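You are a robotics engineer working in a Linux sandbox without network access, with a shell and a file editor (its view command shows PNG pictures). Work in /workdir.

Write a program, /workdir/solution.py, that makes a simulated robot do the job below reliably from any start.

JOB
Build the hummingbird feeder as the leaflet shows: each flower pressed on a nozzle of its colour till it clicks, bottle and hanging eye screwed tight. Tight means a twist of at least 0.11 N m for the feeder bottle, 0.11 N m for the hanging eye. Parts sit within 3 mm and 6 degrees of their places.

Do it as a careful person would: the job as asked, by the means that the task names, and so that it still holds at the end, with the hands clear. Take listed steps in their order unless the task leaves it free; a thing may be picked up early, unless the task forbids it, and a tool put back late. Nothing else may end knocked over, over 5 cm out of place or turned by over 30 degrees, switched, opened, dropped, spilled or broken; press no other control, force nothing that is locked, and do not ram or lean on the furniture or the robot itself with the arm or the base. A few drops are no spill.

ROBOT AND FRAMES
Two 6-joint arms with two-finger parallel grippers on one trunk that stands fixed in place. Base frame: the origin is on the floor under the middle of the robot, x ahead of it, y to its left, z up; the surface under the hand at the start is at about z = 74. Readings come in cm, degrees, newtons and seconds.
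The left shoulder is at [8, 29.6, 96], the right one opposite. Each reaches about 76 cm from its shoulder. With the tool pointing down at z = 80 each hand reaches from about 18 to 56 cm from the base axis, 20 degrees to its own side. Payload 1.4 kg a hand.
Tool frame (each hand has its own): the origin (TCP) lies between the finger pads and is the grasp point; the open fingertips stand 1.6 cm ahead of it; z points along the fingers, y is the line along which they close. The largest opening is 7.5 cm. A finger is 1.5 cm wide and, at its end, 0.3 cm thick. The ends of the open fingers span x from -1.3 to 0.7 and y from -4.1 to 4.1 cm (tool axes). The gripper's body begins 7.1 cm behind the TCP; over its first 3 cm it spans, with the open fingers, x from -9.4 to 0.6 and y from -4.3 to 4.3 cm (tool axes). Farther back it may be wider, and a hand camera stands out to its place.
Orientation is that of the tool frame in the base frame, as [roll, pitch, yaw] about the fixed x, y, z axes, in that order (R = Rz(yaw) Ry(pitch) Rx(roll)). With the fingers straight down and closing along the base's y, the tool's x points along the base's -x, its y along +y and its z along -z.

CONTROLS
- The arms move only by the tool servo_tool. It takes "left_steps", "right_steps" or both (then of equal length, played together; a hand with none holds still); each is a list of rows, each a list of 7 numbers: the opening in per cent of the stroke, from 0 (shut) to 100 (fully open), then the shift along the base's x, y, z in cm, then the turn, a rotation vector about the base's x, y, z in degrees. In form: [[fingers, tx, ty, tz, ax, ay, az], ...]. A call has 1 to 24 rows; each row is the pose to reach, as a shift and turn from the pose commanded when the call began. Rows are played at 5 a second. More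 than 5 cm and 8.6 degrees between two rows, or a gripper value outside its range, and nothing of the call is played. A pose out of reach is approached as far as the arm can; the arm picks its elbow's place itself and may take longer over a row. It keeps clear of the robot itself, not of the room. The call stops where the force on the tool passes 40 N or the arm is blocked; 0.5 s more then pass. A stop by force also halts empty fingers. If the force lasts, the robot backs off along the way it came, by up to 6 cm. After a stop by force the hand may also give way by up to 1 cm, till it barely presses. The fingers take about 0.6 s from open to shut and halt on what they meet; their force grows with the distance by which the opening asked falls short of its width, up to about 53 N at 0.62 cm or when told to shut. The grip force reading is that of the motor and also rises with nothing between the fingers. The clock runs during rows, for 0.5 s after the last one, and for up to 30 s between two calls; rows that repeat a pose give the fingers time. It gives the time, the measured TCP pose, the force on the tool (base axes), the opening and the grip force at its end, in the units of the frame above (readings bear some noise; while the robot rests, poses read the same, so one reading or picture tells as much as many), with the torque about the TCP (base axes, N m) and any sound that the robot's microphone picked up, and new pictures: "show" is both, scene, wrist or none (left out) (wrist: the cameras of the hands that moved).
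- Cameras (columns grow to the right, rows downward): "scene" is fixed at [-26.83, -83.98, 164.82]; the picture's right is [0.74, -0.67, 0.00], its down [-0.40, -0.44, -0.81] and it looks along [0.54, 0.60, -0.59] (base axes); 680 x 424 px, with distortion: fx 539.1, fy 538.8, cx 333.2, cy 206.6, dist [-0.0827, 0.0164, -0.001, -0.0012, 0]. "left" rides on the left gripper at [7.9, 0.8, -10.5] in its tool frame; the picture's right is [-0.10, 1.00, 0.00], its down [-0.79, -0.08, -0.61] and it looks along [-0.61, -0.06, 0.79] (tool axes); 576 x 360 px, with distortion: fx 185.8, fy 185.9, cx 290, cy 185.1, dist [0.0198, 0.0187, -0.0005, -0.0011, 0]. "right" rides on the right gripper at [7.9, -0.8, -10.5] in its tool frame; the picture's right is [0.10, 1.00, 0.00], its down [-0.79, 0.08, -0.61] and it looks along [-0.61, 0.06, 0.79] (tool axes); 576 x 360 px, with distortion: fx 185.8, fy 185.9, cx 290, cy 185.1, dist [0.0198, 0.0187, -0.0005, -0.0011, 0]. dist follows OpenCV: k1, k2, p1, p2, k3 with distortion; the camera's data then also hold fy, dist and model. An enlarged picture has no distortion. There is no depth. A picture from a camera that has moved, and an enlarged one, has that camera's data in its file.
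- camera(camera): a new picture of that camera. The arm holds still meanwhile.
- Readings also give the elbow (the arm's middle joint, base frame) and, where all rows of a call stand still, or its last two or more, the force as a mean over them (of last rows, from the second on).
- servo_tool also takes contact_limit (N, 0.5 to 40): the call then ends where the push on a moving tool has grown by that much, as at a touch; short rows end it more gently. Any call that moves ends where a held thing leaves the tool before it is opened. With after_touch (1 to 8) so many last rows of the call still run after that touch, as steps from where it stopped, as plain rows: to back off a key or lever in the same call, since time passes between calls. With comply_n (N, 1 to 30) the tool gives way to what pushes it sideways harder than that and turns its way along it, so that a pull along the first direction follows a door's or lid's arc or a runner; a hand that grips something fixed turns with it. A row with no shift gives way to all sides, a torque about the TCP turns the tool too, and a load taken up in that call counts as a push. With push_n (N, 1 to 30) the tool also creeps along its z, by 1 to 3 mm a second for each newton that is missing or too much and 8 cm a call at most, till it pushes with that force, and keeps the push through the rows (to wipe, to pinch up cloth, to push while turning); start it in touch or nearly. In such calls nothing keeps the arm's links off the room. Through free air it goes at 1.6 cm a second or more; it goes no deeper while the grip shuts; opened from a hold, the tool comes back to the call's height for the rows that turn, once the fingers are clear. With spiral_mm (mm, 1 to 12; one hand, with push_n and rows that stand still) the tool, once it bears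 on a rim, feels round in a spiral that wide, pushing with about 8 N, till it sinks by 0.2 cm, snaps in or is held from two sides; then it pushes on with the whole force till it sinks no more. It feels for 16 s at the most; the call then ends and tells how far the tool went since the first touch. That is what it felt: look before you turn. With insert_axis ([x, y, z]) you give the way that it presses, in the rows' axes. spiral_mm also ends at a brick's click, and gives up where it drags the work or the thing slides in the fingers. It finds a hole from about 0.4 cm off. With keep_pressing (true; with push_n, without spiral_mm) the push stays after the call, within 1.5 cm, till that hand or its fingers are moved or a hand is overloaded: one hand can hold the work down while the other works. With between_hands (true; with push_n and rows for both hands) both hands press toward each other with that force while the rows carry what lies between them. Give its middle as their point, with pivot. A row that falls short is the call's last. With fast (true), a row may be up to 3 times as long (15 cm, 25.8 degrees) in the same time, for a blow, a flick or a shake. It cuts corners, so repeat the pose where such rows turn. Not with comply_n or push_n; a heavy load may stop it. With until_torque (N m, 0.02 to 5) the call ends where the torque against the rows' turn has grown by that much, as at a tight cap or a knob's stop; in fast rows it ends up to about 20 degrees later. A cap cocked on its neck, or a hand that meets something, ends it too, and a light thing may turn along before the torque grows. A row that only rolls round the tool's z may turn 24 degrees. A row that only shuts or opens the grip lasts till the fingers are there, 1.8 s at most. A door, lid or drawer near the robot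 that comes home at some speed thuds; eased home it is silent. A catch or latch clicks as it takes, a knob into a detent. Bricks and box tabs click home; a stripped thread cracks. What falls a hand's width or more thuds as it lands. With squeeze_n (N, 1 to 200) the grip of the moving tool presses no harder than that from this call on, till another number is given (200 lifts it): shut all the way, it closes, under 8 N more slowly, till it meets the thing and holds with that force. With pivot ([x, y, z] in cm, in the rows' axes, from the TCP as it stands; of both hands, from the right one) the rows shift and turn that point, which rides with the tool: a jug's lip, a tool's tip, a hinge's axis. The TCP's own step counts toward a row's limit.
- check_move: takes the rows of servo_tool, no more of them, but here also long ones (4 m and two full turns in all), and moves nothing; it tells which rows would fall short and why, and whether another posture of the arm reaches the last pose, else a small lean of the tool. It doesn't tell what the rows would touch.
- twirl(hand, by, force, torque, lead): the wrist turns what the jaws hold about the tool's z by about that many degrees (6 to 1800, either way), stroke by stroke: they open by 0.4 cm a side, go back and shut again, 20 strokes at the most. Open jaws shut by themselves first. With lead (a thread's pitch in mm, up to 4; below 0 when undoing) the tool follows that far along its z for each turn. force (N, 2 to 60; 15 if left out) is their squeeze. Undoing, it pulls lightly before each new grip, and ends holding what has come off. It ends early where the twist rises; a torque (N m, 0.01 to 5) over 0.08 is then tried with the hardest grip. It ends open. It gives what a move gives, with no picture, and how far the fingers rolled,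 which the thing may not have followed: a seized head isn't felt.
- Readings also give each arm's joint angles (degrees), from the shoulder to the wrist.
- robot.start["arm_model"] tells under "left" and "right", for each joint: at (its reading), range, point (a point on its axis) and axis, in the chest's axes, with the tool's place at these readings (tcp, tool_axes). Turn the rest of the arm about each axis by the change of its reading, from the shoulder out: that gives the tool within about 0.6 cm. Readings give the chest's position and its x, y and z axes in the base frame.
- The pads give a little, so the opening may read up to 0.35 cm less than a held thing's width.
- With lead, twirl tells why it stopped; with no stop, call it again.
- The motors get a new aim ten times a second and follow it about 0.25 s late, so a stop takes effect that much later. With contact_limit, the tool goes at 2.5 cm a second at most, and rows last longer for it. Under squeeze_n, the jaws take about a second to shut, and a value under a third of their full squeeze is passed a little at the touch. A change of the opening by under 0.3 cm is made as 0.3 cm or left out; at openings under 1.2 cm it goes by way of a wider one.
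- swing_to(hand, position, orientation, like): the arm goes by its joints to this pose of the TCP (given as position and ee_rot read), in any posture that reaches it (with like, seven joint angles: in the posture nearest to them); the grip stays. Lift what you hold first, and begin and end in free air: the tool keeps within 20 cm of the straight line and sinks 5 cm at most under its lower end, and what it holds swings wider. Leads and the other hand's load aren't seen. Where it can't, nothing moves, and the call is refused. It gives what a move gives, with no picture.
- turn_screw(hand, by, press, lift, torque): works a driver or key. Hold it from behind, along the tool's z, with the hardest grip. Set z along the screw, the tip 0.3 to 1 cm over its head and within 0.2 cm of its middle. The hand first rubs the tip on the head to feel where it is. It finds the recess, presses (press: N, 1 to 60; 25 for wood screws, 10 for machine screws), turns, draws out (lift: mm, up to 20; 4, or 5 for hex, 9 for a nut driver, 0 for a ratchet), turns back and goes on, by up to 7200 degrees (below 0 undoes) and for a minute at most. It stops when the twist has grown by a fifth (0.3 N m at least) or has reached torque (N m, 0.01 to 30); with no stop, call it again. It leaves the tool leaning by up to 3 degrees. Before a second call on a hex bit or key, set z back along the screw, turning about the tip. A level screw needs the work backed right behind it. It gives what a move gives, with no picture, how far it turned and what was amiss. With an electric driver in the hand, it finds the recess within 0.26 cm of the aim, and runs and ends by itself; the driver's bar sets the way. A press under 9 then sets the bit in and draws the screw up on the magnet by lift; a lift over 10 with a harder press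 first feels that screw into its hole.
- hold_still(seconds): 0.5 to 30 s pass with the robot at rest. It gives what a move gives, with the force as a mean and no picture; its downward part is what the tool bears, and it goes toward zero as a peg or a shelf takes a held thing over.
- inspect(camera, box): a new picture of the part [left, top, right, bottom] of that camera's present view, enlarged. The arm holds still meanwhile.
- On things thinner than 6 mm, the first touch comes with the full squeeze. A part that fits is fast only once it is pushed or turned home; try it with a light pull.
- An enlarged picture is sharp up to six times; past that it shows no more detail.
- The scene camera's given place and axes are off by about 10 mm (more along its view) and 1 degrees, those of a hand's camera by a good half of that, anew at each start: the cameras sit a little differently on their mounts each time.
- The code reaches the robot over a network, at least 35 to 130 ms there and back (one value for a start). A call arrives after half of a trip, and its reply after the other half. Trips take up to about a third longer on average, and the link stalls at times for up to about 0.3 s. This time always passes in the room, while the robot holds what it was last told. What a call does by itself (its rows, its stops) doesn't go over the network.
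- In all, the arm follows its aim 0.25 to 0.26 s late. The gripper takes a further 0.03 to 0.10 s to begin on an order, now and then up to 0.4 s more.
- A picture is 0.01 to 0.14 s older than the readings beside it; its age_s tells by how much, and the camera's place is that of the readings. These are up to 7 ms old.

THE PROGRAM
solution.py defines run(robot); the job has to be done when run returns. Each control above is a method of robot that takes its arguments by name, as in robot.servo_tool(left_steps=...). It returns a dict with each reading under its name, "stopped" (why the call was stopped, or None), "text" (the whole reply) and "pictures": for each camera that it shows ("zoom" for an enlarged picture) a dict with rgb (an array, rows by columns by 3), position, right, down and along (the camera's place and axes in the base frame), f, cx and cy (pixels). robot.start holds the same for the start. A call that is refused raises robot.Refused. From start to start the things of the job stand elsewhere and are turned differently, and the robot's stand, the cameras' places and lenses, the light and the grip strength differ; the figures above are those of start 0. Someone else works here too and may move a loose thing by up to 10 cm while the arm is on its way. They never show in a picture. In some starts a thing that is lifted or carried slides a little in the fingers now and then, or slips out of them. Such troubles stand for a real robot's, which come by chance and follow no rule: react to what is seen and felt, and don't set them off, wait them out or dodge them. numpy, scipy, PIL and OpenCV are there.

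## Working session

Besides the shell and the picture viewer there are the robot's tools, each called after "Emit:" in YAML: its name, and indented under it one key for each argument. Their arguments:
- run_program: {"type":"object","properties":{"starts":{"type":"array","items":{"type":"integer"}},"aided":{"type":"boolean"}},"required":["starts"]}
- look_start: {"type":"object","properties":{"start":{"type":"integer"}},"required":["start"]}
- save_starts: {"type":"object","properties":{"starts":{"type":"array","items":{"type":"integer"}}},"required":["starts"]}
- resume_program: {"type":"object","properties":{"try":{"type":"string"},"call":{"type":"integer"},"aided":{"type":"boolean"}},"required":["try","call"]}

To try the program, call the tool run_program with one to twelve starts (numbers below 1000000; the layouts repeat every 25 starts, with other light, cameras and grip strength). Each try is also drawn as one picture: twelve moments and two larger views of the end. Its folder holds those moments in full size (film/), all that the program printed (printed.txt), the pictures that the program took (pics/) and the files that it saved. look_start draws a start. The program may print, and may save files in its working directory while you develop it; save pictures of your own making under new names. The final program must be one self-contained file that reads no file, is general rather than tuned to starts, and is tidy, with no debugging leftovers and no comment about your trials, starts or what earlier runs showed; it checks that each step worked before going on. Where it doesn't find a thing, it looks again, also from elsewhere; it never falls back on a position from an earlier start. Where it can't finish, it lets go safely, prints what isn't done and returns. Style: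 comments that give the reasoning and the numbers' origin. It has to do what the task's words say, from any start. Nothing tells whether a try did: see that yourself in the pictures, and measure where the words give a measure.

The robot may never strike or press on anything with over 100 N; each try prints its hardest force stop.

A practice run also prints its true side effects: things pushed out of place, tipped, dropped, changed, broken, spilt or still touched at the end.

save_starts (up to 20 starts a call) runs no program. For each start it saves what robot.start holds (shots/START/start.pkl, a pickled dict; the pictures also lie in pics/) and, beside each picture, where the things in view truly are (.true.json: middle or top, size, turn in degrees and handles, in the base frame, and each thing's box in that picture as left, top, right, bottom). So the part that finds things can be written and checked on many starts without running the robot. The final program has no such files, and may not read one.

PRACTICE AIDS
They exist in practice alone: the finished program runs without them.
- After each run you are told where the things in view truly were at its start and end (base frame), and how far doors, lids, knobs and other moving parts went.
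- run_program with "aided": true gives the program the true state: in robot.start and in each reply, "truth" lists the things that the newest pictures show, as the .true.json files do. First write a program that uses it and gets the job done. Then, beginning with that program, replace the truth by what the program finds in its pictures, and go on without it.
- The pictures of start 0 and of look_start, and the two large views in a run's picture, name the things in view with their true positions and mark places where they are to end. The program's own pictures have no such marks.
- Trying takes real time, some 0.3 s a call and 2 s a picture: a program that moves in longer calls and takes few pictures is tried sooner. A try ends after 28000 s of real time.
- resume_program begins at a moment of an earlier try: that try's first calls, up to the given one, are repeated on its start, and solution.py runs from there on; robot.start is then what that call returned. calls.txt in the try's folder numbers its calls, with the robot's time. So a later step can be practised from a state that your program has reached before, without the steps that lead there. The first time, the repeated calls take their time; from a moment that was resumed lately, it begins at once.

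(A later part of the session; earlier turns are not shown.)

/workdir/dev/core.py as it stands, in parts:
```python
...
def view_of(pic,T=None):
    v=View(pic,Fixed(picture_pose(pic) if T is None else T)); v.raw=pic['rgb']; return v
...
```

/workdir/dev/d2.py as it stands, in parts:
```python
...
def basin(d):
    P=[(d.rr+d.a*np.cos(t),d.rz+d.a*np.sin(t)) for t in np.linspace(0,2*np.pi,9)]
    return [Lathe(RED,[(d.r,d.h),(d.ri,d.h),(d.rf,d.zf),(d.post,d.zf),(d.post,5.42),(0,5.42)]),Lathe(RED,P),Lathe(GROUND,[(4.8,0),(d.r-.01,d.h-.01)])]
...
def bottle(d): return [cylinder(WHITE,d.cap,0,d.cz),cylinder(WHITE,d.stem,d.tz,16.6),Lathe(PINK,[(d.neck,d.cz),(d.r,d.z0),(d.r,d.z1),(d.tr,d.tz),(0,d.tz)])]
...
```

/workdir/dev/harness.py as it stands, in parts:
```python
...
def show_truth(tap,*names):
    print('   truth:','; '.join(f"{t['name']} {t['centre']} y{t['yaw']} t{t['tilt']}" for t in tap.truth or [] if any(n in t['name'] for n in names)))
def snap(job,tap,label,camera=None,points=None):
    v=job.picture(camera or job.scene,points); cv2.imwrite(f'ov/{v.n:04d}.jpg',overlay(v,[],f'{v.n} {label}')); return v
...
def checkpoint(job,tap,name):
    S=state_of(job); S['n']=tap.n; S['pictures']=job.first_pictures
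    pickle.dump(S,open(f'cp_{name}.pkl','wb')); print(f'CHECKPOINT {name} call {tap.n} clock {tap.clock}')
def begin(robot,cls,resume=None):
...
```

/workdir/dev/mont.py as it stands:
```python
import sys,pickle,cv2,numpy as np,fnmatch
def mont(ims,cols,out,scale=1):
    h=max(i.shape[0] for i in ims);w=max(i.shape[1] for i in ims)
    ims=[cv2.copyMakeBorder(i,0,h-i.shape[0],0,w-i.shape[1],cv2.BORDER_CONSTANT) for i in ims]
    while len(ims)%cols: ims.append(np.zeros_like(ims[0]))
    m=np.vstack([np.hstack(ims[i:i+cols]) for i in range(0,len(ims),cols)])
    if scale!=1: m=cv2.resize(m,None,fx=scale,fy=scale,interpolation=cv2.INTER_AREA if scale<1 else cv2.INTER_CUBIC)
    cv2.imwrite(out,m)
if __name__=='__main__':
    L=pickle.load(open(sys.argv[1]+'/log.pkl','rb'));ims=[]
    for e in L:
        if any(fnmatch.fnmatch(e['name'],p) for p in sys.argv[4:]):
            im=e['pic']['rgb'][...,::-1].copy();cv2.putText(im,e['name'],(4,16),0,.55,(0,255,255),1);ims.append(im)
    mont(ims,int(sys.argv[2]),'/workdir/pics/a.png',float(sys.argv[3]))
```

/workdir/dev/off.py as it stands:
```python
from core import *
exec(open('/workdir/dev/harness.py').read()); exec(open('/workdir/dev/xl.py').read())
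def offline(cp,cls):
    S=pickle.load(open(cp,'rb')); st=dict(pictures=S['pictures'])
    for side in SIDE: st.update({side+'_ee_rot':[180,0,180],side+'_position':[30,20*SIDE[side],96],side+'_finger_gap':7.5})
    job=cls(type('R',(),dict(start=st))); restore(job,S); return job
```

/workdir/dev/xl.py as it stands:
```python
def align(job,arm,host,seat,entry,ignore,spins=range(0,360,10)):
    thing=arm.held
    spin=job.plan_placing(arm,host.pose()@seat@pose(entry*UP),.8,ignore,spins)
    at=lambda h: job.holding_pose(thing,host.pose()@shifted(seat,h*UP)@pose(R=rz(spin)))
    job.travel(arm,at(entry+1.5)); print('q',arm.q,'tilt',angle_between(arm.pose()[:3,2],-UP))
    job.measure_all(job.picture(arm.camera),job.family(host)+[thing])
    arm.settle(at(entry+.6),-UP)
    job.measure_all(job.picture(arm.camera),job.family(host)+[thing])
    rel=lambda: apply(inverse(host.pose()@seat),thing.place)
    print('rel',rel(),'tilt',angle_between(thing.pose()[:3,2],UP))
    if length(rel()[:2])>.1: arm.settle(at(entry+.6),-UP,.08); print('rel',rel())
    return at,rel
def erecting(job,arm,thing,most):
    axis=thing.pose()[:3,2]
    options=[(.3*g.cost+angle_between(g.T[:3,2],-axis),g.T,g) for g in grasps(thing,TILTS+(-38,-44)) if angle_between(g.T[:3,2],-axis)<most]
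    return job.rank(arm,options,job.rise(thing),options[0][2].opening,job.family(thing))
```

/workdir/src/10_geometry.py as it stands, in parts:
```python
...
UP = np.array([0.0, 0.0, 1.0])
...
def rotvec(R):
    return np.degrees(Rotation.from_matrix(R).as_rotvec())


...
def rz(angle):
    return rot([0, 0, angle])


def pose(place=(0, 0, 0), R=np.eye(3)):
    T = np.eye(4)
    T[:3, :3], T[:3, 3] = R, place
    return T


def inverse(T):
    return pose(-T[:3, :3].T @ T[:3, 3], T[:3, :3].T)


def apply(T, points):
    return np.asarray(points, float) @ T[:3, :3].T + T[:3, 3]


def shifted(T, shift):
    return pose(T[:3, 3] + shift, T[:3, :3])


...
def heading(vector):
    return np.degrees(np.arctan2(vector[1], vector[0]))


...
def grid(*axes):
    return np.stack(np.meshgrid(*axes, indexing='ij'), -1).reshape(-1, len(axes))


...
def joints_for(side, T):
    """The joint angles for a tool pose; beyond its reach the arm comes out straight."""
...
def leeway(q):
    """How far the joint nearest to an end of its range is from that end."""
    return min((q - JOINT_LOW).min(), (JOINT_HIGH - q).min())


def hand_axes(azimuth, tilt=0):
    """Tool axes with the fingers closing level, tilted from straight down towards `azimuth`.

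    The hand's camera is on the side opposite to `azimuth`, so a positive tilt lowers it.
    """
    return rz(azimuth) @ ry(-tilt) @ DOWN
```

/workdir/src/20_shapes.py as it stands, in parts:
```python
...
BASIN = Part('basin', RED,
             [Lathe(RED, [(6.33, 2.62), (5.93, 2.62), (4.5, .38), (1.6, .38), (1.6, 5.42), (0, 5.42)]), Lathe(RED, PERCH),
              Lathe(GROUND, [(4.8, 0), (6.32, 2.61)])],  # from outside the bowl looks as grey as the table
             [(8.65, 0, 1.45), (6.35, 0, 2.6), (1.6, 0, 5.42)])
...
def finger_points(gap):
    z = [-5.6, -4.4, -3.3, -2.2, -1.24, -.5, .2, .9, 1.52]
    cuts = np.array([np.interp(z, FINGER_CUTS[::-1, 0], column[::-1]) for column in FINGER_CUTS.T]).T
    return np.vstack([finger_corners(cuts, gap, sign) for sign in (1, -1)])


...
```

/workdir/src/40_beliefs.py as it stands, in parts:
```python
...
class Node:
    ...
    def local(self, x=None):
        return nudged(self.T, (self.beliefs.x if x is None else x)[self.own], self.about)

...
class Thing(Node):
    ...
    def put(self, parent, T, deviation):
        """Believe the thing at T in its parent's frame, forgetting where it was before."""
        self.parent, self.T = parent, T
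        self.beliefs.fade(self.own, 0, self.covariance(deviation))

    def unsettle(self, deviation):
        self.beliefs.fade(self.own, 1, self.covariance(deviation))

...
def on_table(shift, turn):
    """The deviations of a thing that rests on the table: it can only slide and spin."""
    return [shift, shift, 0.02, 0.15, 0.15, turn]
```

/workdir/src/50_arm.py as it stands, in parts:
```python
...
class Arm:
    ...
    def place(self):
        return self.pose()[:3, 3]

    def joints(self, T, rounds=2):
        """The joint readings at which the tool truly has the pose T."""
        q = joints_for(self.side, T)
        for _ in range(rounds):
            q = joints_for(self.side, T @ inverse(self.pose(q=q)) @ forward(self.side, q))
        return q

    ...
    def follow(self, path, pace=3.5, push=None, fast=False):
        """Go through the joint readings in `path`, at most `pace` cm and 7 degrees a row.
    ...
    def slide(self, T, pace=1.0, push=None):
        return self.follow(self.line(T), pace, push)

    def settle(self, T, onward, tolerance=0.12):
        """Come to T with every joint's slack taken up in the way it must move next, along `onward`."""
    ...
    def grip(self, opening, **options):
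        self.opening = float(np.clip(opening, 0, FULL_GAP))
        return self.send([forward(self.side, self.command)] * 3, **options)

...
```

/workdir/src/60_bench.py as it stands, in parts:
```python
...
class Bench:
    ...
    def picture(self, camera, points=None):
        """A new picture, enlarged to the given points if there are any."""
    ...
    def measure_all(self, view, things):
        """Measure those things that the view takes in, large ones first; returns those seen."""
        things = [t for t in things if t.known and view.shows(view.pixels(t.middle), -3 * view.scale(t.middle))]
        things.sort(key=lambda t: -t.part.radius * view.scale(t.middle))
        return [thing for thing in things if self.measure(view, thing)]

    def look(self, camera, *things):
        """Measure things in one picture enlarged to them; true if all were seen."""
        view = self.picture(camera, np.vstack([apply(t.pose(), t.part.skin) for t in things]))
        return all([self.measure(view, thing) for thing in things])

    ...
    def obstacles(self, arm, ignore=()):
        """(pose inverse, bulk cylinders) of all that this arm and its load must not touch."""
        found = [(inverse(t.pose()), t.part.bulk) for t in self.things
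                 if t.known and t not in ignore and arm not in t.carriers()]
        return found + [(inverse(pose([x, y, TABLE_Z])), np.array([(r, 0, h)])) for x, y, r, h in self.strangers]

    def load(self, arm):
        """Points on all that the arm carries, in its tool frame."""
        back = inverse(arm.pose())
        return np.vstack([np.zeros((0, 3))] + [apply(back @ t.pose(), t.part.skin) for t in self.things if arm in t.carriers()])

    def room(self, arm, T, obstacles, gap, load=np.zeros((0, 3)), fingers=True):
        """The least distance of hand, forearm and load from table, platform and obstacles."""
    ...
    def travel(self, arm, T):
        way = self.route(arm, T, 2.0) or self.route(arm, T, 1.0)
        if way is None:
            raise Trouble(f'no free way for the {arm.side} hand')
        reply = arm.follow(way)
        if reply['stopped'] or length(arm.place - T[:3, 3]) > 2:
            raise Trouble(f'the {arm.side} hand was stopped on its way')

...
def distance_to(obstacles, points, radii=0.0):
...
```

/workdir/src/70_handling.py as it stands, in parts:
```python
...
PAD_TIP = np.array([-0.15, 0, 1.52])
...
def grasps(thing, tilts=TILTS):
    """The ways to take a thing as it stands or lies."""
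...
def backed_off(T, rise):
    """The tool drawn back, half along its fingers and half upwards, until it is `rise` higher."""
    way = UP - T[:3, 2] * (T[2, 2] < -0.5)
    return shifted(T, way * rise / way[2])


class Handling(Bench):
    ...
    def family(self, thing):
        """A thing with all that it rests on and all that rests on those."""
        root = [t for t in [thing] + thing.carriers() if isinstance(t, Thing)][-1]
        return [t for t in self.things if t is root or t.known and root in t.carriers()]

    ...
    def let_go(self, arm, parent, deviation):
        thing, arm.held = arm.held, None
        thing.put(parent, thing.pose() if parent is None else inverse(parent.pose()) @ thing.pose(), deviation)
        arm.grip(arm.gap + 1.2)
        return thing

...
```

Emit:
resume_program:
  try: "020_start10"
  call: 245
  aided: true

```text
start 10: the program ran to its end; ended at 438 s after 9 calls; force stops 0; side effects: feeder eye is still touched; picture: runs/022_start10/film.png
truly, at the start (base frame, cm): feeder basin middle [34.2, 1.1, 76.7], turned -49.0 degrees; feeder cover middle [63.6, 5.3, 74.9], turned 80.0 degrees; rain hood middle [63.2, -15.2, 75.7], turned -91.0 degrees; ant cup middle [42.8, -22.2, 75.0], turned -12.0 degrees; yellow feeder flower middle [58.8, 18.0, 75.0], turned -136.0 degrees; white feeder flower middle [32.9, 17.4, 75.0], turned -37.0 degrees; yellow feeder flower middle [56.0, 31.7, 75.0], turned 20.0 degrees; white feeder flower middle [28.5, 37.0, 75.0], turned 98.0 degrees; yellow feeder flower middle [50.8, 41.0, 75.0], turned -179.0 degrees; white feeder flower middle [67.6, 35.3, 75.0], turned 25.0 degrees; feeder bottle middle [38.5, -34.3, 76.8], turned 39.0 degrees; hanging eye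 middle [51.7, -10.0, 74.9], turned -126.0 degrees
truly, at the end (base frame, cm): feeder basin middle [30.8, -5.9, 76.7], turned 7.0 degrees; feeder cover middle [30.8, -5.9, 77.5], turned 115.0 degrees; rain hood middle [30.9, -5.9, 90.5], turned -60.0 degrees; ant cup middle [30.8, -5.9, 93.2], turned 70.0 degrees; yellow feeder flower middle [56.0, 31.7, 75.0], turned 20.0 degrees; white feeder flower middle [28.5, 37.0, 75.0], turned 98.0 degrees; yellow feeder flower middle [50.8, 41.0, 75.0], turned -179.0 degrees; white feeder flower middle [67.6, 35.3, 75.0], turned 25.0 degrees; feeder bottle middle [30.8, -5.9, 86.7], turned 117.0 degrees; hanging eye middle [50.5, -9.2, 78.0], turned -125.0 degrees; table football ball middle [63.6, -29.8, 76.3], turned 59.0 degrees; small wooden dish middle [63.8, -30.2, 75.4], turned -109.0 degrees; leaflet middle [84.6, 0.5, 87.3], turned -86.0 degrees
Traceback (most recent call last):
  File "solution.py", line 1304, in run
    try: experiment(robot)
         ~~~~~~~~~~^^^^^^^
  File "solution.py", line 1332, in experiment
    at,rel=align(job,arm,b,pose(16.6*UP),0,[b]); tower(); show_truth(tap,'eye','bottle')
           ~~~~~^^^^^^^^^^^^^^^^^^^^^^^^^^^^^^^
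  File "solution.py", line 1312, in align
    spin=job.plan_placing(arm,host.pose()@seat@pose(entry*UP),.8,ignore,spins)
  File "solution.py", line 1165, in plan_placing
    raise Trouble(f'the {thing.name} cannot be brought to its place')
<run_path>.Trouble: the hanging eye cannot be brought to its place
```

```bash
cd /workdir; dev/lg 022 xx 150| sed 's/feeder //g; s/ T\[.*\] g/ g/; s/ sd\[.*//' | head -90; dev/ov 022 4 400 228-400
```

```text
   route 2.0 0.2 (18, [[33, -5, 99], [43, -4, 99], [51, -7, 91], [53, -10, 83]])
   [247] r n34 at[50.76 -9.39 79.23] off[ 0.32 -0.14  0.45] F[1.1, -0.3, 0.8] g3.83  
      fit[248] right hanging eye n133 q0.83 s1.9 d[-0.08  0.19 -0.17  0.05  1.72 -0.45]
   [249] r n3 at[50.8  -9.31 79.22] off[-0.37  0.24  0.07] F[-5.1, -3.0, 0.9] g3.83  
   [250] r n4 at[50.81 -9.51 79.15] off[-0.33  0.12  0.08] F[-0.8, 0.8, 0.2] g3.83  
   [251] r n5 at[ 52.   -10.27  75.79] off[-0.14  0.07  0.  ] F[-4.8, -3.1, 1.1] g3.83  
   [252] r n3 at[ 51.99 -10.29  75.7 ] off[-0.15  0.05 -0.09] F[-4.3, -2.7, 1.2] g2.3 {'squeeze_n': 30} 
   [253] r n5 at[50.59 -9.43 78.81] off[ 0.12 -0.07 -1.04] F[4.5, 2.2, -1.5] g2.3  
      fit[254] right hanging eye n120 q0.75 s0.8 d[ 0.   -0.05  0.03 -0.74  1.01  1.3 ]
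   truth: hanging eye [50.5, -9.2, 78.0] y-125.0 t105
in hand 61.13513628617079 [ 0.88 -0.03 -0.48]
CHECKPOINT eye call 254 clock 437.5
Traceback (most recent call last):
  File "solution.py", line 1304, in run
    try: experiment(robot)
         ~~~~~~~~~~^^^^^^^
  File "solution.py", line 1332, in experiment
    at,rel=align(job,arm,b,pose(16.6*UP),0,[b]); tower(); show_truth(tap,'eye','bottle')
           ~~~~~^^^^^^^^^^^^^^^^^^^^^^^^^^^^^^^
  File "solution.py", line 1312, in align
    spin=job.plan_placing(arm,host.pose()@seat@pose(entry*UP),.8,ignore,spins)
  File "solution.py", line 1165, in plan_placing
    raise Trouble(f'the {thing.name} cannot be brought to its place')
<run_path>.Trouble: the hanging eye cannot be brought to its place

stat {'route': [1.0, 0.0], 'servo_tool': [7.0, 17.0], 'inspect': [2.0, 2.0], 'fit': [2.0, 0.0]} real 19
2 
```

View /workdir/pics/a.png

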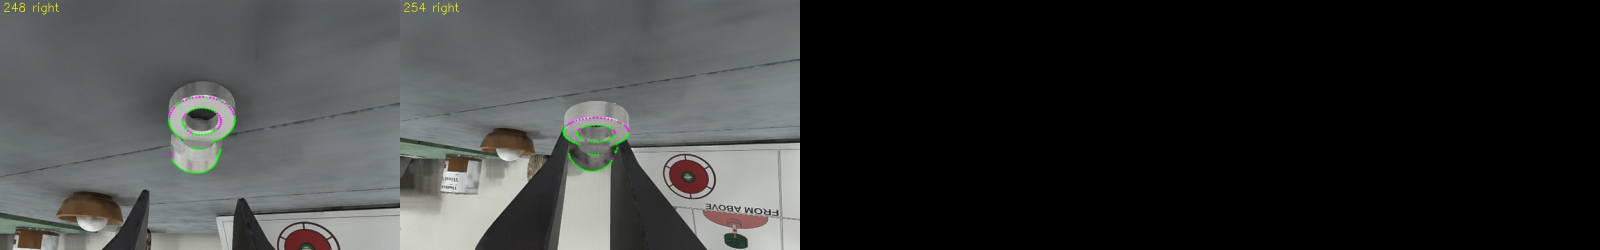

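```bash
cd /workdir/dev; cat > t1.py <<'E'
from off import *
job=offline('../runs/022_start10/cp_eye.pkl',Handling); e=job.eye
for spot in ([30.8,-5.9],[28,0],[35,-5],[38,-12]):
  job.basin.put(None,pose([*spot,74]),np.zeros(6)); seat=job.bottle.pose()@pose(16.6*UP)
  for arm in job.arms:
    e.parent=arm; ob=job.obstacles(arm); print(spot,arm.side,end=': ')
    for t in (-120,-105,-90,-75,-60,-45,45,60,75,90,105,120):
        best=(-99,0,0,0)
        for az in range(0,360,5):
            R=hand_axes(az,t); T=pose(apply(seat,.55*UP)-R@(PAD_TIP-.6*UP),R); q=joints_for(arm.side,T); l=leeway(q)
            if l>best[0]:
                r=job.room(arm,T,ob,3.5,fingers=False)
                if r>.35: best=(l,az,r,distance_to(ob,apply(T,finger_points(3.5))))
        print(f'{t}:{best[0]:.0f}/{best[3]:.1f}',end=' ')
    print()
E
python3 t1.py
```

```text
[30.8, -5.9] left: -120:-99/0.0 -105:-87/-0.4 -90:-46/-0.2 -75:14/-0.0 -60:27/0.3 -45:25/0.5 45:62/0.5 60:52/0.5 75:39/0.6 90:19/0.7 105:-25/0.4 120:-54/0.1 
[30.8, -5.9] right: -120:-99/0.0 -105:-62/-0.4 -90:-23/-0.2 -75:16/-0.0 -60:28/0.3 -45:31/0.6 45:54/0.5 60:41/0.5 75:27/0.6 90:12/0.7 105:-49/0.4 120:-80/0.1 
[28, 0] left: -120:-99/0.0 -105:-86/-0.4 -90:-31/-0.2 -75:15/-0.0 -60:28/0.3 -45:29/0.5 45:57/0.5 60:43/0.5 75:31/0.6 90:14/0.7 105:-40/0.4 120:-74/0.1 
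[28, 0] right: -120:-99/0.0 -105:-57/-0.4 -90:-31/-0.2 -75:15/-0.0 -60:28/0.3 -45:29/0.6 45:57/0.5 60:43/0.5 75:31/0.6 90:14/0.7 105:-40/0.4 120:-74/0.1 
[35, -5] left: -120:-99/0.0 -105:-87/-0.4 -90:-51/-0.2 -75:13/-0.0 -60:27/0.3 -45:23/0.5 45:65/0.5 60:54/0.5 75:42/0.6 90:21/0.7 105:-22/0.4 120:-49/0.1 
[35, -5] right: -120:-99/0.0 -105:-52/-0.4 -90:-32/-0.2 -75:15/-0.0 -60:28/0.3 -45:27/0.6 45:59/0.5 60:45/0.5 75:31/0.6 90:15/0.7 105:-37/0.4 120:-69/0.1 
[38, -12] left: -120:-99/0.0 -105:-88/-0.4 -90:-62/-0.2 -75:13/-0.0 -60:22/0.3 -45:17/0.5 45:61/0.5 60:63/0.5 75:56/0.6 90:28/0.7 105:-9/0.4 120:-33/0.1 
[38, -12] right: -120:-99/0.0 -105:-57/-0.4 -90:-29/-0.2 -75:15/-0.0 -60:28/0.3 -45:29/0.5 45:56/0.5 60:42/0.5 75:30/0.6 90:14/0.7 105:-42/0.4 120:-74/0.1 
```

```bash
cd /workdir; cat > dev/x8.py <<'E'
def experiment(robot):
    job,tap=begin(robot,Handling,'/workdir/runs/022_start10/cp_eye.pkl')
    arm=job.right; b=job.bottle; e=job.eye
    tower=lambda: snap(job,tap,'tower',job.scene,apply(job.basin.pose(),grid([-4,4],[-4,4],[17,26])))
    at,rel=align(job,arm,b,pose(16.6*UP),0,[b,job.cup]); tower(); show_truth(tap,'eye','bottle')
    arm.slide(at(-.5),.25,0); print('rel',rel()); tower(); show_truth(tap,'eye','bottle'); checkpoint(job,tap,'eyeon')
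    job.let_go(arm,b,[.05,.05,.3,1,1,3]); tower(); show_truth(tap,'eye','bottle')
    arm.slide(backed_off(arm.pose(),3),1.5); tower(); show_truth(tap,'eye','bottle'); checkpoint(job,tap,'eyefree')
E
dev/mk x8.py
```

```text
(no output)
```

Emit:
resume_program:
  try: "022_start10"
  call: 254
  aided: true

```text
start 10: the program ran to its end; ended at 458 s after 13 calls; force stops 0; side effects: none; picture: runs/023_start10/film.png
truly, at the start (base frame, cm): feeder basin middle [34.2, 1.1, 76.7], turned -49.0 degrees; feeder cover middle [63.6, 5.3, 74.9], turned 80.0 degrees; rain hood middle [63.2, -15.2, 75.7], turned -91.0 degrees; ant cup middle [42.8, -22.2, 75.0], turned -12.0 degrees; yellow feeder flower middle [58.8, 18.0, 75.0], turned -136.0 degrees; white feeder flower middle [32.9, 17.4, 75.0], turned -37.0 degrees; yellow feeder flower middle [56.0, 31.7, 75.0], turned 20.0 degrees; white feeder flower middle [28.5, 37.0, 75.0], turned 98.0 degrees; yellow feeder flower middle [50.8, 41.0, 75.0], turned -179.0 degrees; white feeder flower middle [67.6, 35.3, 75.0], turned 25.0 degrees; feeder bottle middle [38.5, -34.3, 76.8], turned 39.0 degrees; hanging eye middle [51.7, -10.0, 74.9], turned -126.0 degrees
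truly, at the end (base frame, cm): feeder basin middle [30.8, -5.6, 76.7], turned 7.0 degrees; feeder cover middle [30.8, -5.6, 77.5], turned 114.0 degrees; rain hood middle [30.8, -5.6, 90.5], turned -60.0 degrees; ant cup middle [30.9, -5.6, 93.2], turned 69.0 degrees; yellow feeder flower middle [58.8, 18.0, 75.0], turned -136.0 degrees; white feeder flower middle [32.9, 17.4, 75.0], turned -37.0 degrees; yellow feeder flower middle [56.0, 31.7, 75.0], turned 20.0 degrees; white feeder flower middle [28.5, 37.0, 75.0], turned 98.0 degrees; yellow feeder flower middle [50.8, 41.0, 75.0], turned -179.0 degrees; white feeder flower middle [67.6, 35.3, 75.0], turned 25.0 degrees; feeder bottle middle [30.8, -5.6, 86.7], turned 117.0 degrees; hanging eye middle [30.8, -5.6, 97.0], turned 60.0 degrees
CHECKPOINT eyefree call 267 clock 457.3
stat {'route': [1.0, 0.0], 'servo_tool': [7.0, 32.0], 'camera': [2.0, 2.0], 'fit': [12.0, 0.0], 'inspect': [4.0, 4.0]} real 39
```

```bash
cd /workdir; dev/lg 023 xx 150| sed 's/feeder //g; s/ T\[.*\] g/ g/; s/ sd\[.*//' | head -90; dev/ov 023 3 520 228-400
```

```text
   route 2.0 0.5 (25, [[50, -12, 79], [45, -24, 83], [41, -20, 90], [37, -16, 97], [33, -10, 103]])
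   [256] r n41 at[29.82 -5.79 97.58] off[ 0.03 -0.24 -0.08] F[0.3, 0.6, 1.4] g2.3  
q [ 73.76  29.53  98.91  77.2  -59.78  58.4 ] tilt 61.88475238204632
      fit[257] right hood n56 q0.96 s1.1 d[ 0.01 -0.15  0.11 -0.11 -0.09  0.  ]
      fit[257] right basin n17 q0.76 s0.8 d[ 0.05 -0.06 -0.03 -0.16 -0.14 -0.01]
      fit[257] right ant cup n44 q0.75 s1.3 d[-0.04  0.08 -0.1  -0.26 -0.2  -0.01]
      fit[257] right hanging eye n66 q0.83 s1.0 d[ 0.    0.01 -0.07  0.04 -0.04  0.06]
   [258] r n4 at[29.85 -5.64 96.73] off[0.22 0.1  0.14] F[1.1, -0.8, 1.7] g2.3  
      fit[259] right hood n59 q1.00 s0.8 d[-0.03 -0.03  0.06 -0.04 -0.06  0.  ]
      fit[259] right basin n17 q0.59 s0.4 d[ 0.02 -0.03 -0.01 -0.08 -0.03 -0.  ]
      fit[259] right ant cup n29 q0.62 s0.4 d[ 0.01 -0.01  0.01  0.02  0.15  0.  ]
      fit[259] right hanging eye n68 q0.89 s0.7 d[ 0.01  0.   -0.05  0.03 -0.09  0.08]
rel [-0.11 -0.01  0.56] tilt 0.512560463754158
   [260] r n5 at[29.96 -5.76 96.8 ] off[0.31 0.03 0.19] F[1.3, 0.3, 1.1] g2.3  
rel [0.06 0.02 0.66]
   truth: bottle [30.8, -5.9, 86.7] y117.0 t0; hanging eye [30.8, -6.0, 97.8] y60.0 t1
   [262] r n6 at[29.92 -5.59 95.97] off[0.29 0.19 0.49] F[-0.5, 1.2, 3.3] g2.3  
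rel [-0.11  0.07 -0.17]
   truth: bottle [30.8, -5.7, 86.7] y117.0 t0; hanging eye [30.8, -5.7, 97.0] y60.0 t0
CHECKPOINT eyeon call 263 clock 453.9
   [264] r n3 at[29.91 -5.63 95.66] off[0.28 0.15 0.18] F[-0.7, 0.4, 2.2] g3.5  
   truth: bottle [30.8, -5.6, 86.7] y117.0 t0; hanging eye [30.8, -5.6, 97.0] y60.0 t0
   [266] r n5 at[29.89 -5.51 98.72] off[ 0.11 -0.08 -1.14] F[0.5, -0.3, -2.0] g3.5  
   truth: bottle [30.8, -5.6, 86.7] y117.0 t0; hanging eye [30.8, -5.6, 97.0] y60.0 t0
CHECKPOINT eyefree call 267 clock 457.3
stat {'route': [1.0, 0.0], 'servo_tool': [7.0, 32.0], 'camera': [2.0, 2.0], 'fit': [12.0, 0.0], 'inspect': [4.0, 4.0]} real 39
6 
```

View /workdir/pics/a.png

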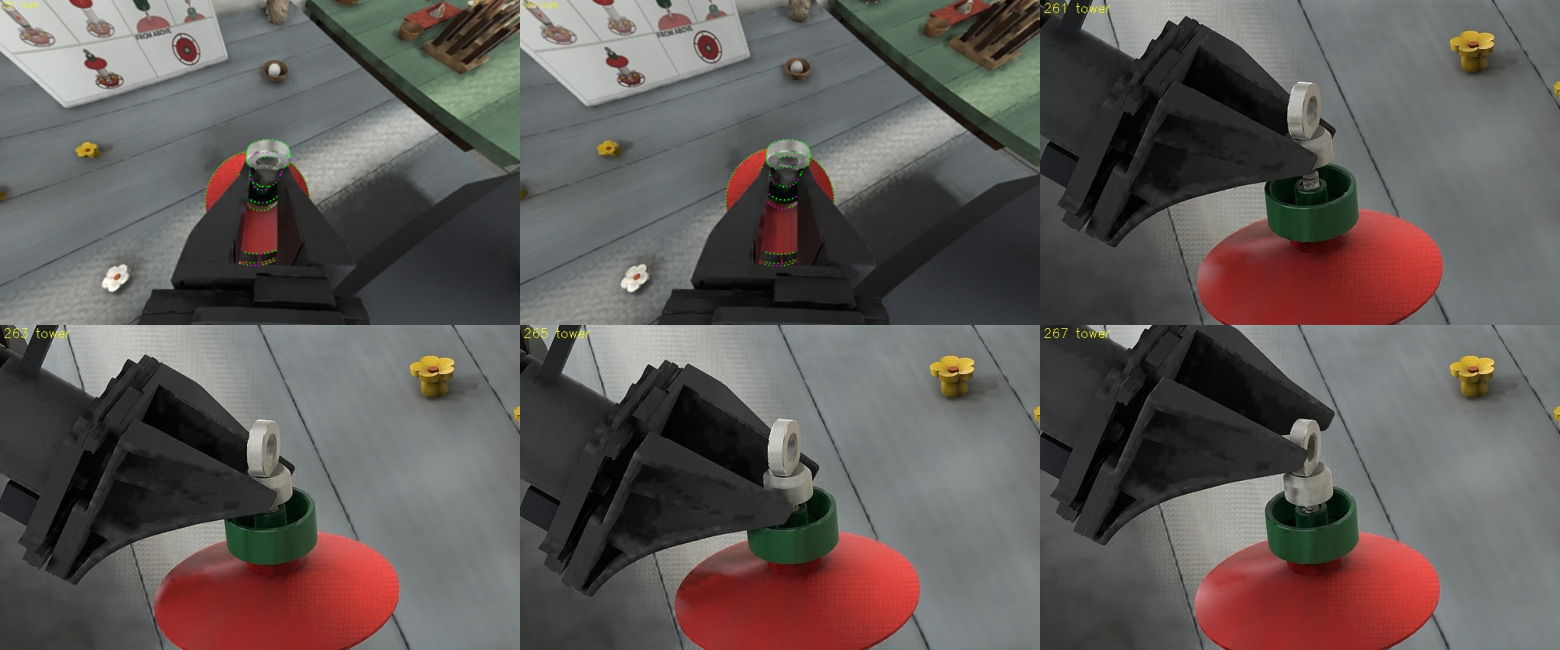

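```bash
cd /workdir; cat > dev/x9.py <<'E'
def experiment(robot):
    job,tap=begin(robot,Handling,'/workdir/runs/023_start10/cp_eyefree.pkl')
    arm=job.right; b=job.bottle; e=job.eye; TRACE[0]=False
    def tr(label=''):
        r=arm.reply; snap(job,tap,label,job.scene,apply(job.basin.pose(),np.r_[BASIN.skin,[[0,0,25]]])); t={k['name'].split()[-1]:k for k in tap.truth}; t.setdefault('eye',dict(centre=[0]*3,yaw=0))
        print(tap.n,label,f"q{arm.q[5]:.0f} z{arm.place[2]:.2f} g{arm.gap} F{r['right_force']} Tz{r['right_torque'][2]} basin{t['basin']['centre']} y{t['basin']['yaw']} t{t['basin']['tilt']} eye z{t['eye']['centre'][2]} rel{(t['bottle']['yaw']-t['eye']['yaw'])%360} bot{(t['basin']['yaw']-t['bottle']['yaw'])%360}",r.get('heard') or '')
    def arc(T,until,step):
        path=[]
        while True:
            U=pose(T[:3,3],rz(step*(len(path)+1))@T[:3,:3]); q=arm.joints(U)
            if (q[5]-until)*step>0: return path
            path.append(q)
    e.put(b,pose(16.6*UP,rz(heading(e.local()[:3,0]))),[.03,.03,.05,.3,.3,3])
    def plan():
        gs=[g for g in grasps(e,(0,)) if arm.joints(g.T)[5]<110]; return max(gs,key=lambda g:arm.joints(g.T)[5])
    for k,push in enumerate((8,8,8,8,8,8,20)):
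        arm.opening=3.6
        if k==0:
            job.travel(arm,shifted(plan().T,2.8*UP)); print(arm.q)
        job.basin.unsettle(on_table(.4,0)); e.unsettle([0,0,.1,0,0,5]); job.measure_all(job.picture(arm.camera),job.family(e)); job.look(arm.camera,e); VERBOSE[0]=False
        T=plan().T; print('off',T[:3,3]-arm.place,rotvec(T[:3,:3]@arm.pose()[:3,:3].T))
        arm.settle(shifted(T,.3*UP),-UP,.15); arm.slide(T)
        arm.grip(0,squeeze_n=40); T=pose(arm.place,T[:3,:3]); rel=inverse(arm.pose())@e.pose()
        arm.slide(T,1,push); tr(f'push{push}')
        path=arc(T,-108,-7); n=100 if k<2 else 9
        for i in range(0,len(path),n): arm.follow(path[i:i+n],3,push); tr()
        T=arm.pose(q=arm.aim); T[:3,3]=arm.place; arm.slide(T,1,0)
        L=inverse(b.pose())@arm.pose()@rel; e.put(b,pose(L[2,3]*UP,rz(heading(L[:3,0]))),[.03,.03,.1,.3,.3,5]); arm.grip(3.8)
        goal=arm.joints(plan().T)[5]; arm.follow(arc(T,goal,18),fast=True)
E
dev/mk x9.py
```

```text
(no output)
```

Emit:
resume_program:
  try: "023_start10"
  call: 267
  aided: true

```text
start 10: the program ran to its end; ended at 630 s after 110 calls; force stops 0; side effects: none; picture: runs/024_start10/film.png
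truly, at the start (base frame, cm): feeder basin middle [34.2, 1.1, 76.7], turned -49.0 degrees; feeder cover middle [63.6, 5.3, 74.9], turned 80.0 degrees; rain hood middle [63.2, -15.2, 75.7], turned -91.0 degrees; ant cup middle [42.8, -22.2, 75.0], turned -12.0 degrees; yellow feeder flower middle [58.8, 18.0, 75.0], turned -136.0 degrees; white feeder flower middle [32.9, 17.4, 75.0], turned -37.0 degrees; yellow feeder flower middle [56.0, 31.7, 75.0], turned 20.0 degrees; white feeder flower middle [28.5, 37.0, 75.0], turned 98.0 degrees; yellow feeder flower middle [50.8, 41.0, 75.0], turned -179.0 degrees; white feeder flower middle [67.6, 35.3, 75.0], turned 25.0 degrees; feeder bottle middle [38.5, -34.3, 76.8], turned 39.0 degrees; hanging eye middle [51.7, -10.0, 74.9], turned -126.0 degrees
truly, at the end (base frame, cm): feeder basin middle [30.2, -6.3, 76.7], turned -106.0 degrees; feeder cover middle [30.2, -6.2, 77.5], turned 2.0 degrees; rain hood middle [30.1, -6.3, 90.5], turned -173.0 degrees; ant cup middle [30.2, -6.3, 93.2], turned -45.0 degrees; yellow feeder flower middle [58.8, 18.0, 75.0], turned -136.0 degrees; white feeder flower middle [32.9, 17.4, 75.0], turned -37.0 degrees; yellow feeder flower middle [56.0, 31.7, 75.0], turned 20.0 degrees; white feeder flower middle [28.5, 37.0, 75.0], turned 98.0 degrees; yellow feeder flower middle [50.8, 41.0, 75.0], turned -179.0 degrees; white feeder flower middle [67.6, 35.3, 75.0], turned 25.0 degrees; feeder bottle middle [30.2, -6.3, 86.7], turned 3.0 degrees; hanging eye middle [30.2, -6.3, 96.2], turned -65.0 degrees
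374  q-102 z97.40 g0.77 F[1.4, 1.0, 18.7] Tz0.23 basin[30.2, -6.2, 76.7] y-104.0 t0 eye z96.2 rel68.0 bot250.0 
stat {'route': [1.0, 1.0], 'servo_tool': [72.0, 489.0], 'camera': [7.0, 6.0], 'fit': [49.0, 2.0], 'inspect': [31.0, 38.0]} real 539
```

```bash
cd /workdir; dev/lg 024 xx 170| sed 's/feeder //g; s/ T\[.*\] g/ g/; s/ sd\[.*//' | head -90; dev/ov 024 4 400 268-292
```

```text
   route 2.0 0.9 (19, [[29, -4, 98], [27, -3, 99], [29, -4, 102], [33, -8, 103]])
[46.09 27.68 62.57 87.68 -1.49 12.41]
      fit[270] right hood n89 q0.90 s1.1 d[ 0.1   0.36  0.08 -0.12  0.01 -0.01]
      fit[270] right basin n89 q0.81 s0.8 d[ 0.06  0.03 -0.07  0.07 -0.17 -0.01]
      fit[270] right cover n44 q0.84 s0.7 d[-0.04 -0.02  0.01 -0.02  0.04  0.04]
      fit[270] right ant cup n81 q0.78 s2.3 d[ 0.14 -0.07  0.08  0.08  0.21 -0.02]
      fit[270] right hanging eye n41 q0.83 s0.4 d[ 0.01  0.   -0.04  0.05 -0.01  1.53]
      fit[271] right hanging eye n144 q0.78 s1.4 d[ 0.01  0.06 -0.05  0.21  0.25 -0.89]
off [-0.56 -0.37 -2.5 ] [-1.28  2.11  1.42]
277 push8 q14 z98.28 g0.77 F[-0.3, 0.2, 8.3] Tz-0.03 basin[30.9, -5.7, 76.7] y7.0 t0 eye z97.0 rel56.0 bot250.0 
279  q-103 z98.18 g0.77 F[1.9, 1.6, 7.9] Tz0.08 basin[30.8, -5.7, 76.7] y6.0 t0 eye z96.9 rel181.0 bot250.0 
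off [-0.08 -0.22  0.02] [ 0.63 -0.09 -1.56]
290 push8 q61 z98.07 g0.75 F[-0.5, -3.1, 6.6] Tz0.06 basin[30.8, -5.7, 76.7] y6.0 t0 eye z96.9 rel183.0 bot250.0 
293  q-107 z97.97 g0.75 F[3.7, 0.8, 7.8] Tz0.09 basin[30.8, -5.8, 76.7] y4.0 t0 eye z96.8 rel3.0 bot250.0 
off [-0.02 -0.14 -0.1 ] [ 0.76  0.79 -1.66]
303 push8 q59 z98.02 g0.77 F[1.8, 4.1, 9.8] Tz-0.03 basin[30.8, -5.8, 76.7] y4.0 t0 eye z96.7 rel4.0 bot250.0 
305  q2 z98.03 g0.77 F[-3.1, -1.2, 6.5] Tz0.08 basin[30.8, -5.8, 76.7] y4.0 t0 eye z96.7 rel67.0 bot250.0 
307  q-56 z98.00 g0.77 F[3.7, 4.6, 9.3] Tz0.04 basin[30.8, -5.9, 76.7] y4.0 t0 eye z96.7 rel130.0 bot250.0 
309  q-103 z97.90 g0.77 F[2.8, 1.5, 7.3] Tz0.07 basin[30.8, -5.9, 76.7] y4.0 t0 eye z96.6 rel179.0 bot250.0 
off [ 0.01 -0.05 -0.05] [0.3  0.66 1.19]
319 push8 q64 z97.96 g0.77 F[3.2, 2.8, 8.3] Tz0.01 basin[30.8, -5.9, 76.7] y4.0 t0 eye z96.6 rel179.0 bot250.0 
321  q7 z97.97 g0.77 F[0.0, 0.0, 7.9] Tz0.03 basin[30.8, -5.9, 76.7] y4.0 t0 eye z96.6 rel241.0 bot250.0 
323  q-50 z97.94 g0.77 F[3.4, 2.6, 9.3] Tz0.1 basin[30.8, -5.9, 76.7] y4.0 t0 eye z96.6 rel303.0 bot251.0 
325  q-105 z97.87 g0.77 F[5.0, 0.9, 8.6] Tz0.03 basin[30.7, -6.0, 76.7] y2.0 t0 eye z96.5 rel358.0 bot250.0 
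off [ 0.15 -0.2  -0.23] [ 0.54  0.36 -0.16]
336 push8 q62 z97.76 g0.76 F[2.5, 1.6, 8.4] Tz0.05 basin[30.7, -6.0, 76.7] y2.0 t0 eye z96.5 rel358.0 bot250.0 
338  q5 z97.78 g0.77 F[0.0, 1.5, 7.5] Tz0.06 basin[30.7, -6.0, 76.7] y2.0 t0 eye z96.5 rel61.0 bot250.0 
340  q-52 z97.73 g0.77 F[0.7, 2.3, 5.9] Tz0.09 basin[30.7, -6.0, 76.7] y2.0 t0 eye z96.4 rel124.0 bot250.0 
342  q-107 z97.60 g0.77 F[3.7, 1.3, 7.9] Tz0.07 basin[30.7, -6.0, 76.7] y1.0 t0 eye z96.4 rel179.0 bot250.0 
off [ 0.09 -0.17  0.04] [ 0.34  0.65 -1.08]
352 push8 q59 z97.66 g0.77 F[-0.6, 1.9, 6.9] Tz0.08 basin[30.7, -6.0, 76.7] y1.0 t0 eye z96.4 rel180.0 bot250.0 
354  q3 z97.64 g0.77 F[-2.2, 0.0, 8.6] Tz0.03 basin[30.8, -6.1, 76.7] y-1.0 t0 eye z96.3 rel241.0 bot250.0 
356  q-54 z97.59 g0.77 F[5.3, 3.6, 10.3] Tz0.09 basin[30.8, -6.2, 76.7] y-1.0 t0 eye z96.3 rel303.0 bot251.0 
358  q-102 z97.50 g0.77 F[3.8, 1.3, 9.0] Tz0.07 basin[30.8, -6.2, 76.7] y-2.0 t0 eye z96.3 rel352.0 bot250.0 
off [-0.1   0.11  0.11] [0.51 0.5  0.9 ]
368 push20 q65 z97.47 g0.77 F[-2.2, -4.4, 16.4] Tz0.04 basin[30.8, -6.2, 76.7] y-1.0 t0 eye z96.3 rel353.0 bot250.0 
370  q8 z97.48 g0.77 F[-2.6, -0.8, 17.5] Tz0.09 basin[30.8, -6.2, 76.7] y-1.0 t0 eye z96.2 rel54.0 bot251.0 
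372  q-48 z97.49 g0.78 F[1.1, 2.9, 19.4] Tz0.22 basin[30.2, -6.5, 76.7] y-49.0 t0 eye z96.2 rel67.0 bot250.0 
374  q-102 z97.40 g0.77 F[1.4, 1.0, 18.7] Tz0.23 basin[30.2, -6.2, 76.7] y-104.0 t0 eye z96.2 rel68.0 bot250.0 
stat {'route': [1.0, 1.0], 'servo_tool': [72.0, 489.0], 'camera': [7.0, 6.0], 'fit': [49.0, 2.0], 'inspect': [31.0, 38.0]} real 539
7 
```

View /workdir/pics/a.png

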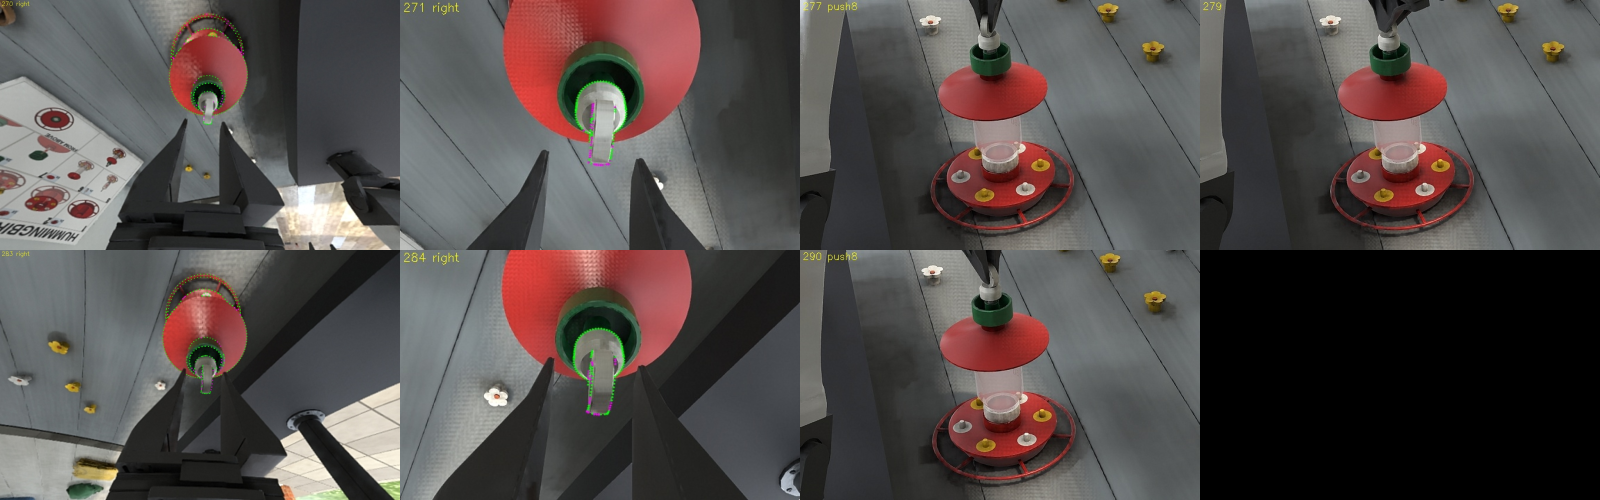

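```bash
cd /workdir
cd dev; cat > t2.py <<'E'
from core import *
import json,collections
D=collections.defaultdict(list);ims=[]
for s in range(12):
    S=pickle.load(open(f'../shots/{s}/start.pkl','rb')); v=view_of(S['pictures']['scene'])
    for t in json.load(open(glob.glob(f'../shots/{s}/pics/*scene.true.json')[0]))['things']:
        if not any(k in t['name'] for k in('feeder','hood','cup','eye')): D[t['name']].append((t['centre'],t['size']))
        if 'dish' in t['name']:
            l,tp,r,b=t['box']; c=np.array([l+r,tp+b])//2; ims.append(cv2.resize(cv2.getRectSubPix(v.raw[...,::-1].copy(),(64,48),(float(c[0]),float(c[1]))),None,fx=3,fy=3,interpolation=cv2.INTER_CUBIC))
for k,x in D.items(): print(k,len(x),x[0][1],np.ptp([a[1] for a in x],axis=0),[tuple(int(u) for u in a[0]) for a in x])
mont(ims,6,'../pics/a.png')
E
python3 t2.py
```

```text
Traceback (most recent call last):
  File "/workdir/dev/t2.py", line 9, in <module>
    l,tp,r,b=t['box']; c=np.array([l+r,tp+b])//2; ims.append(cv2.resize(cv2.getRectSubPix(v.raw[...,::-1].copy(),(64,48),(float(c[0]),float(c[1]))),None,fx=3,fy=3,interpolation=cv2.INTER_CUBIC))
             ~^^^^^^^
KeyError: 'box'
```

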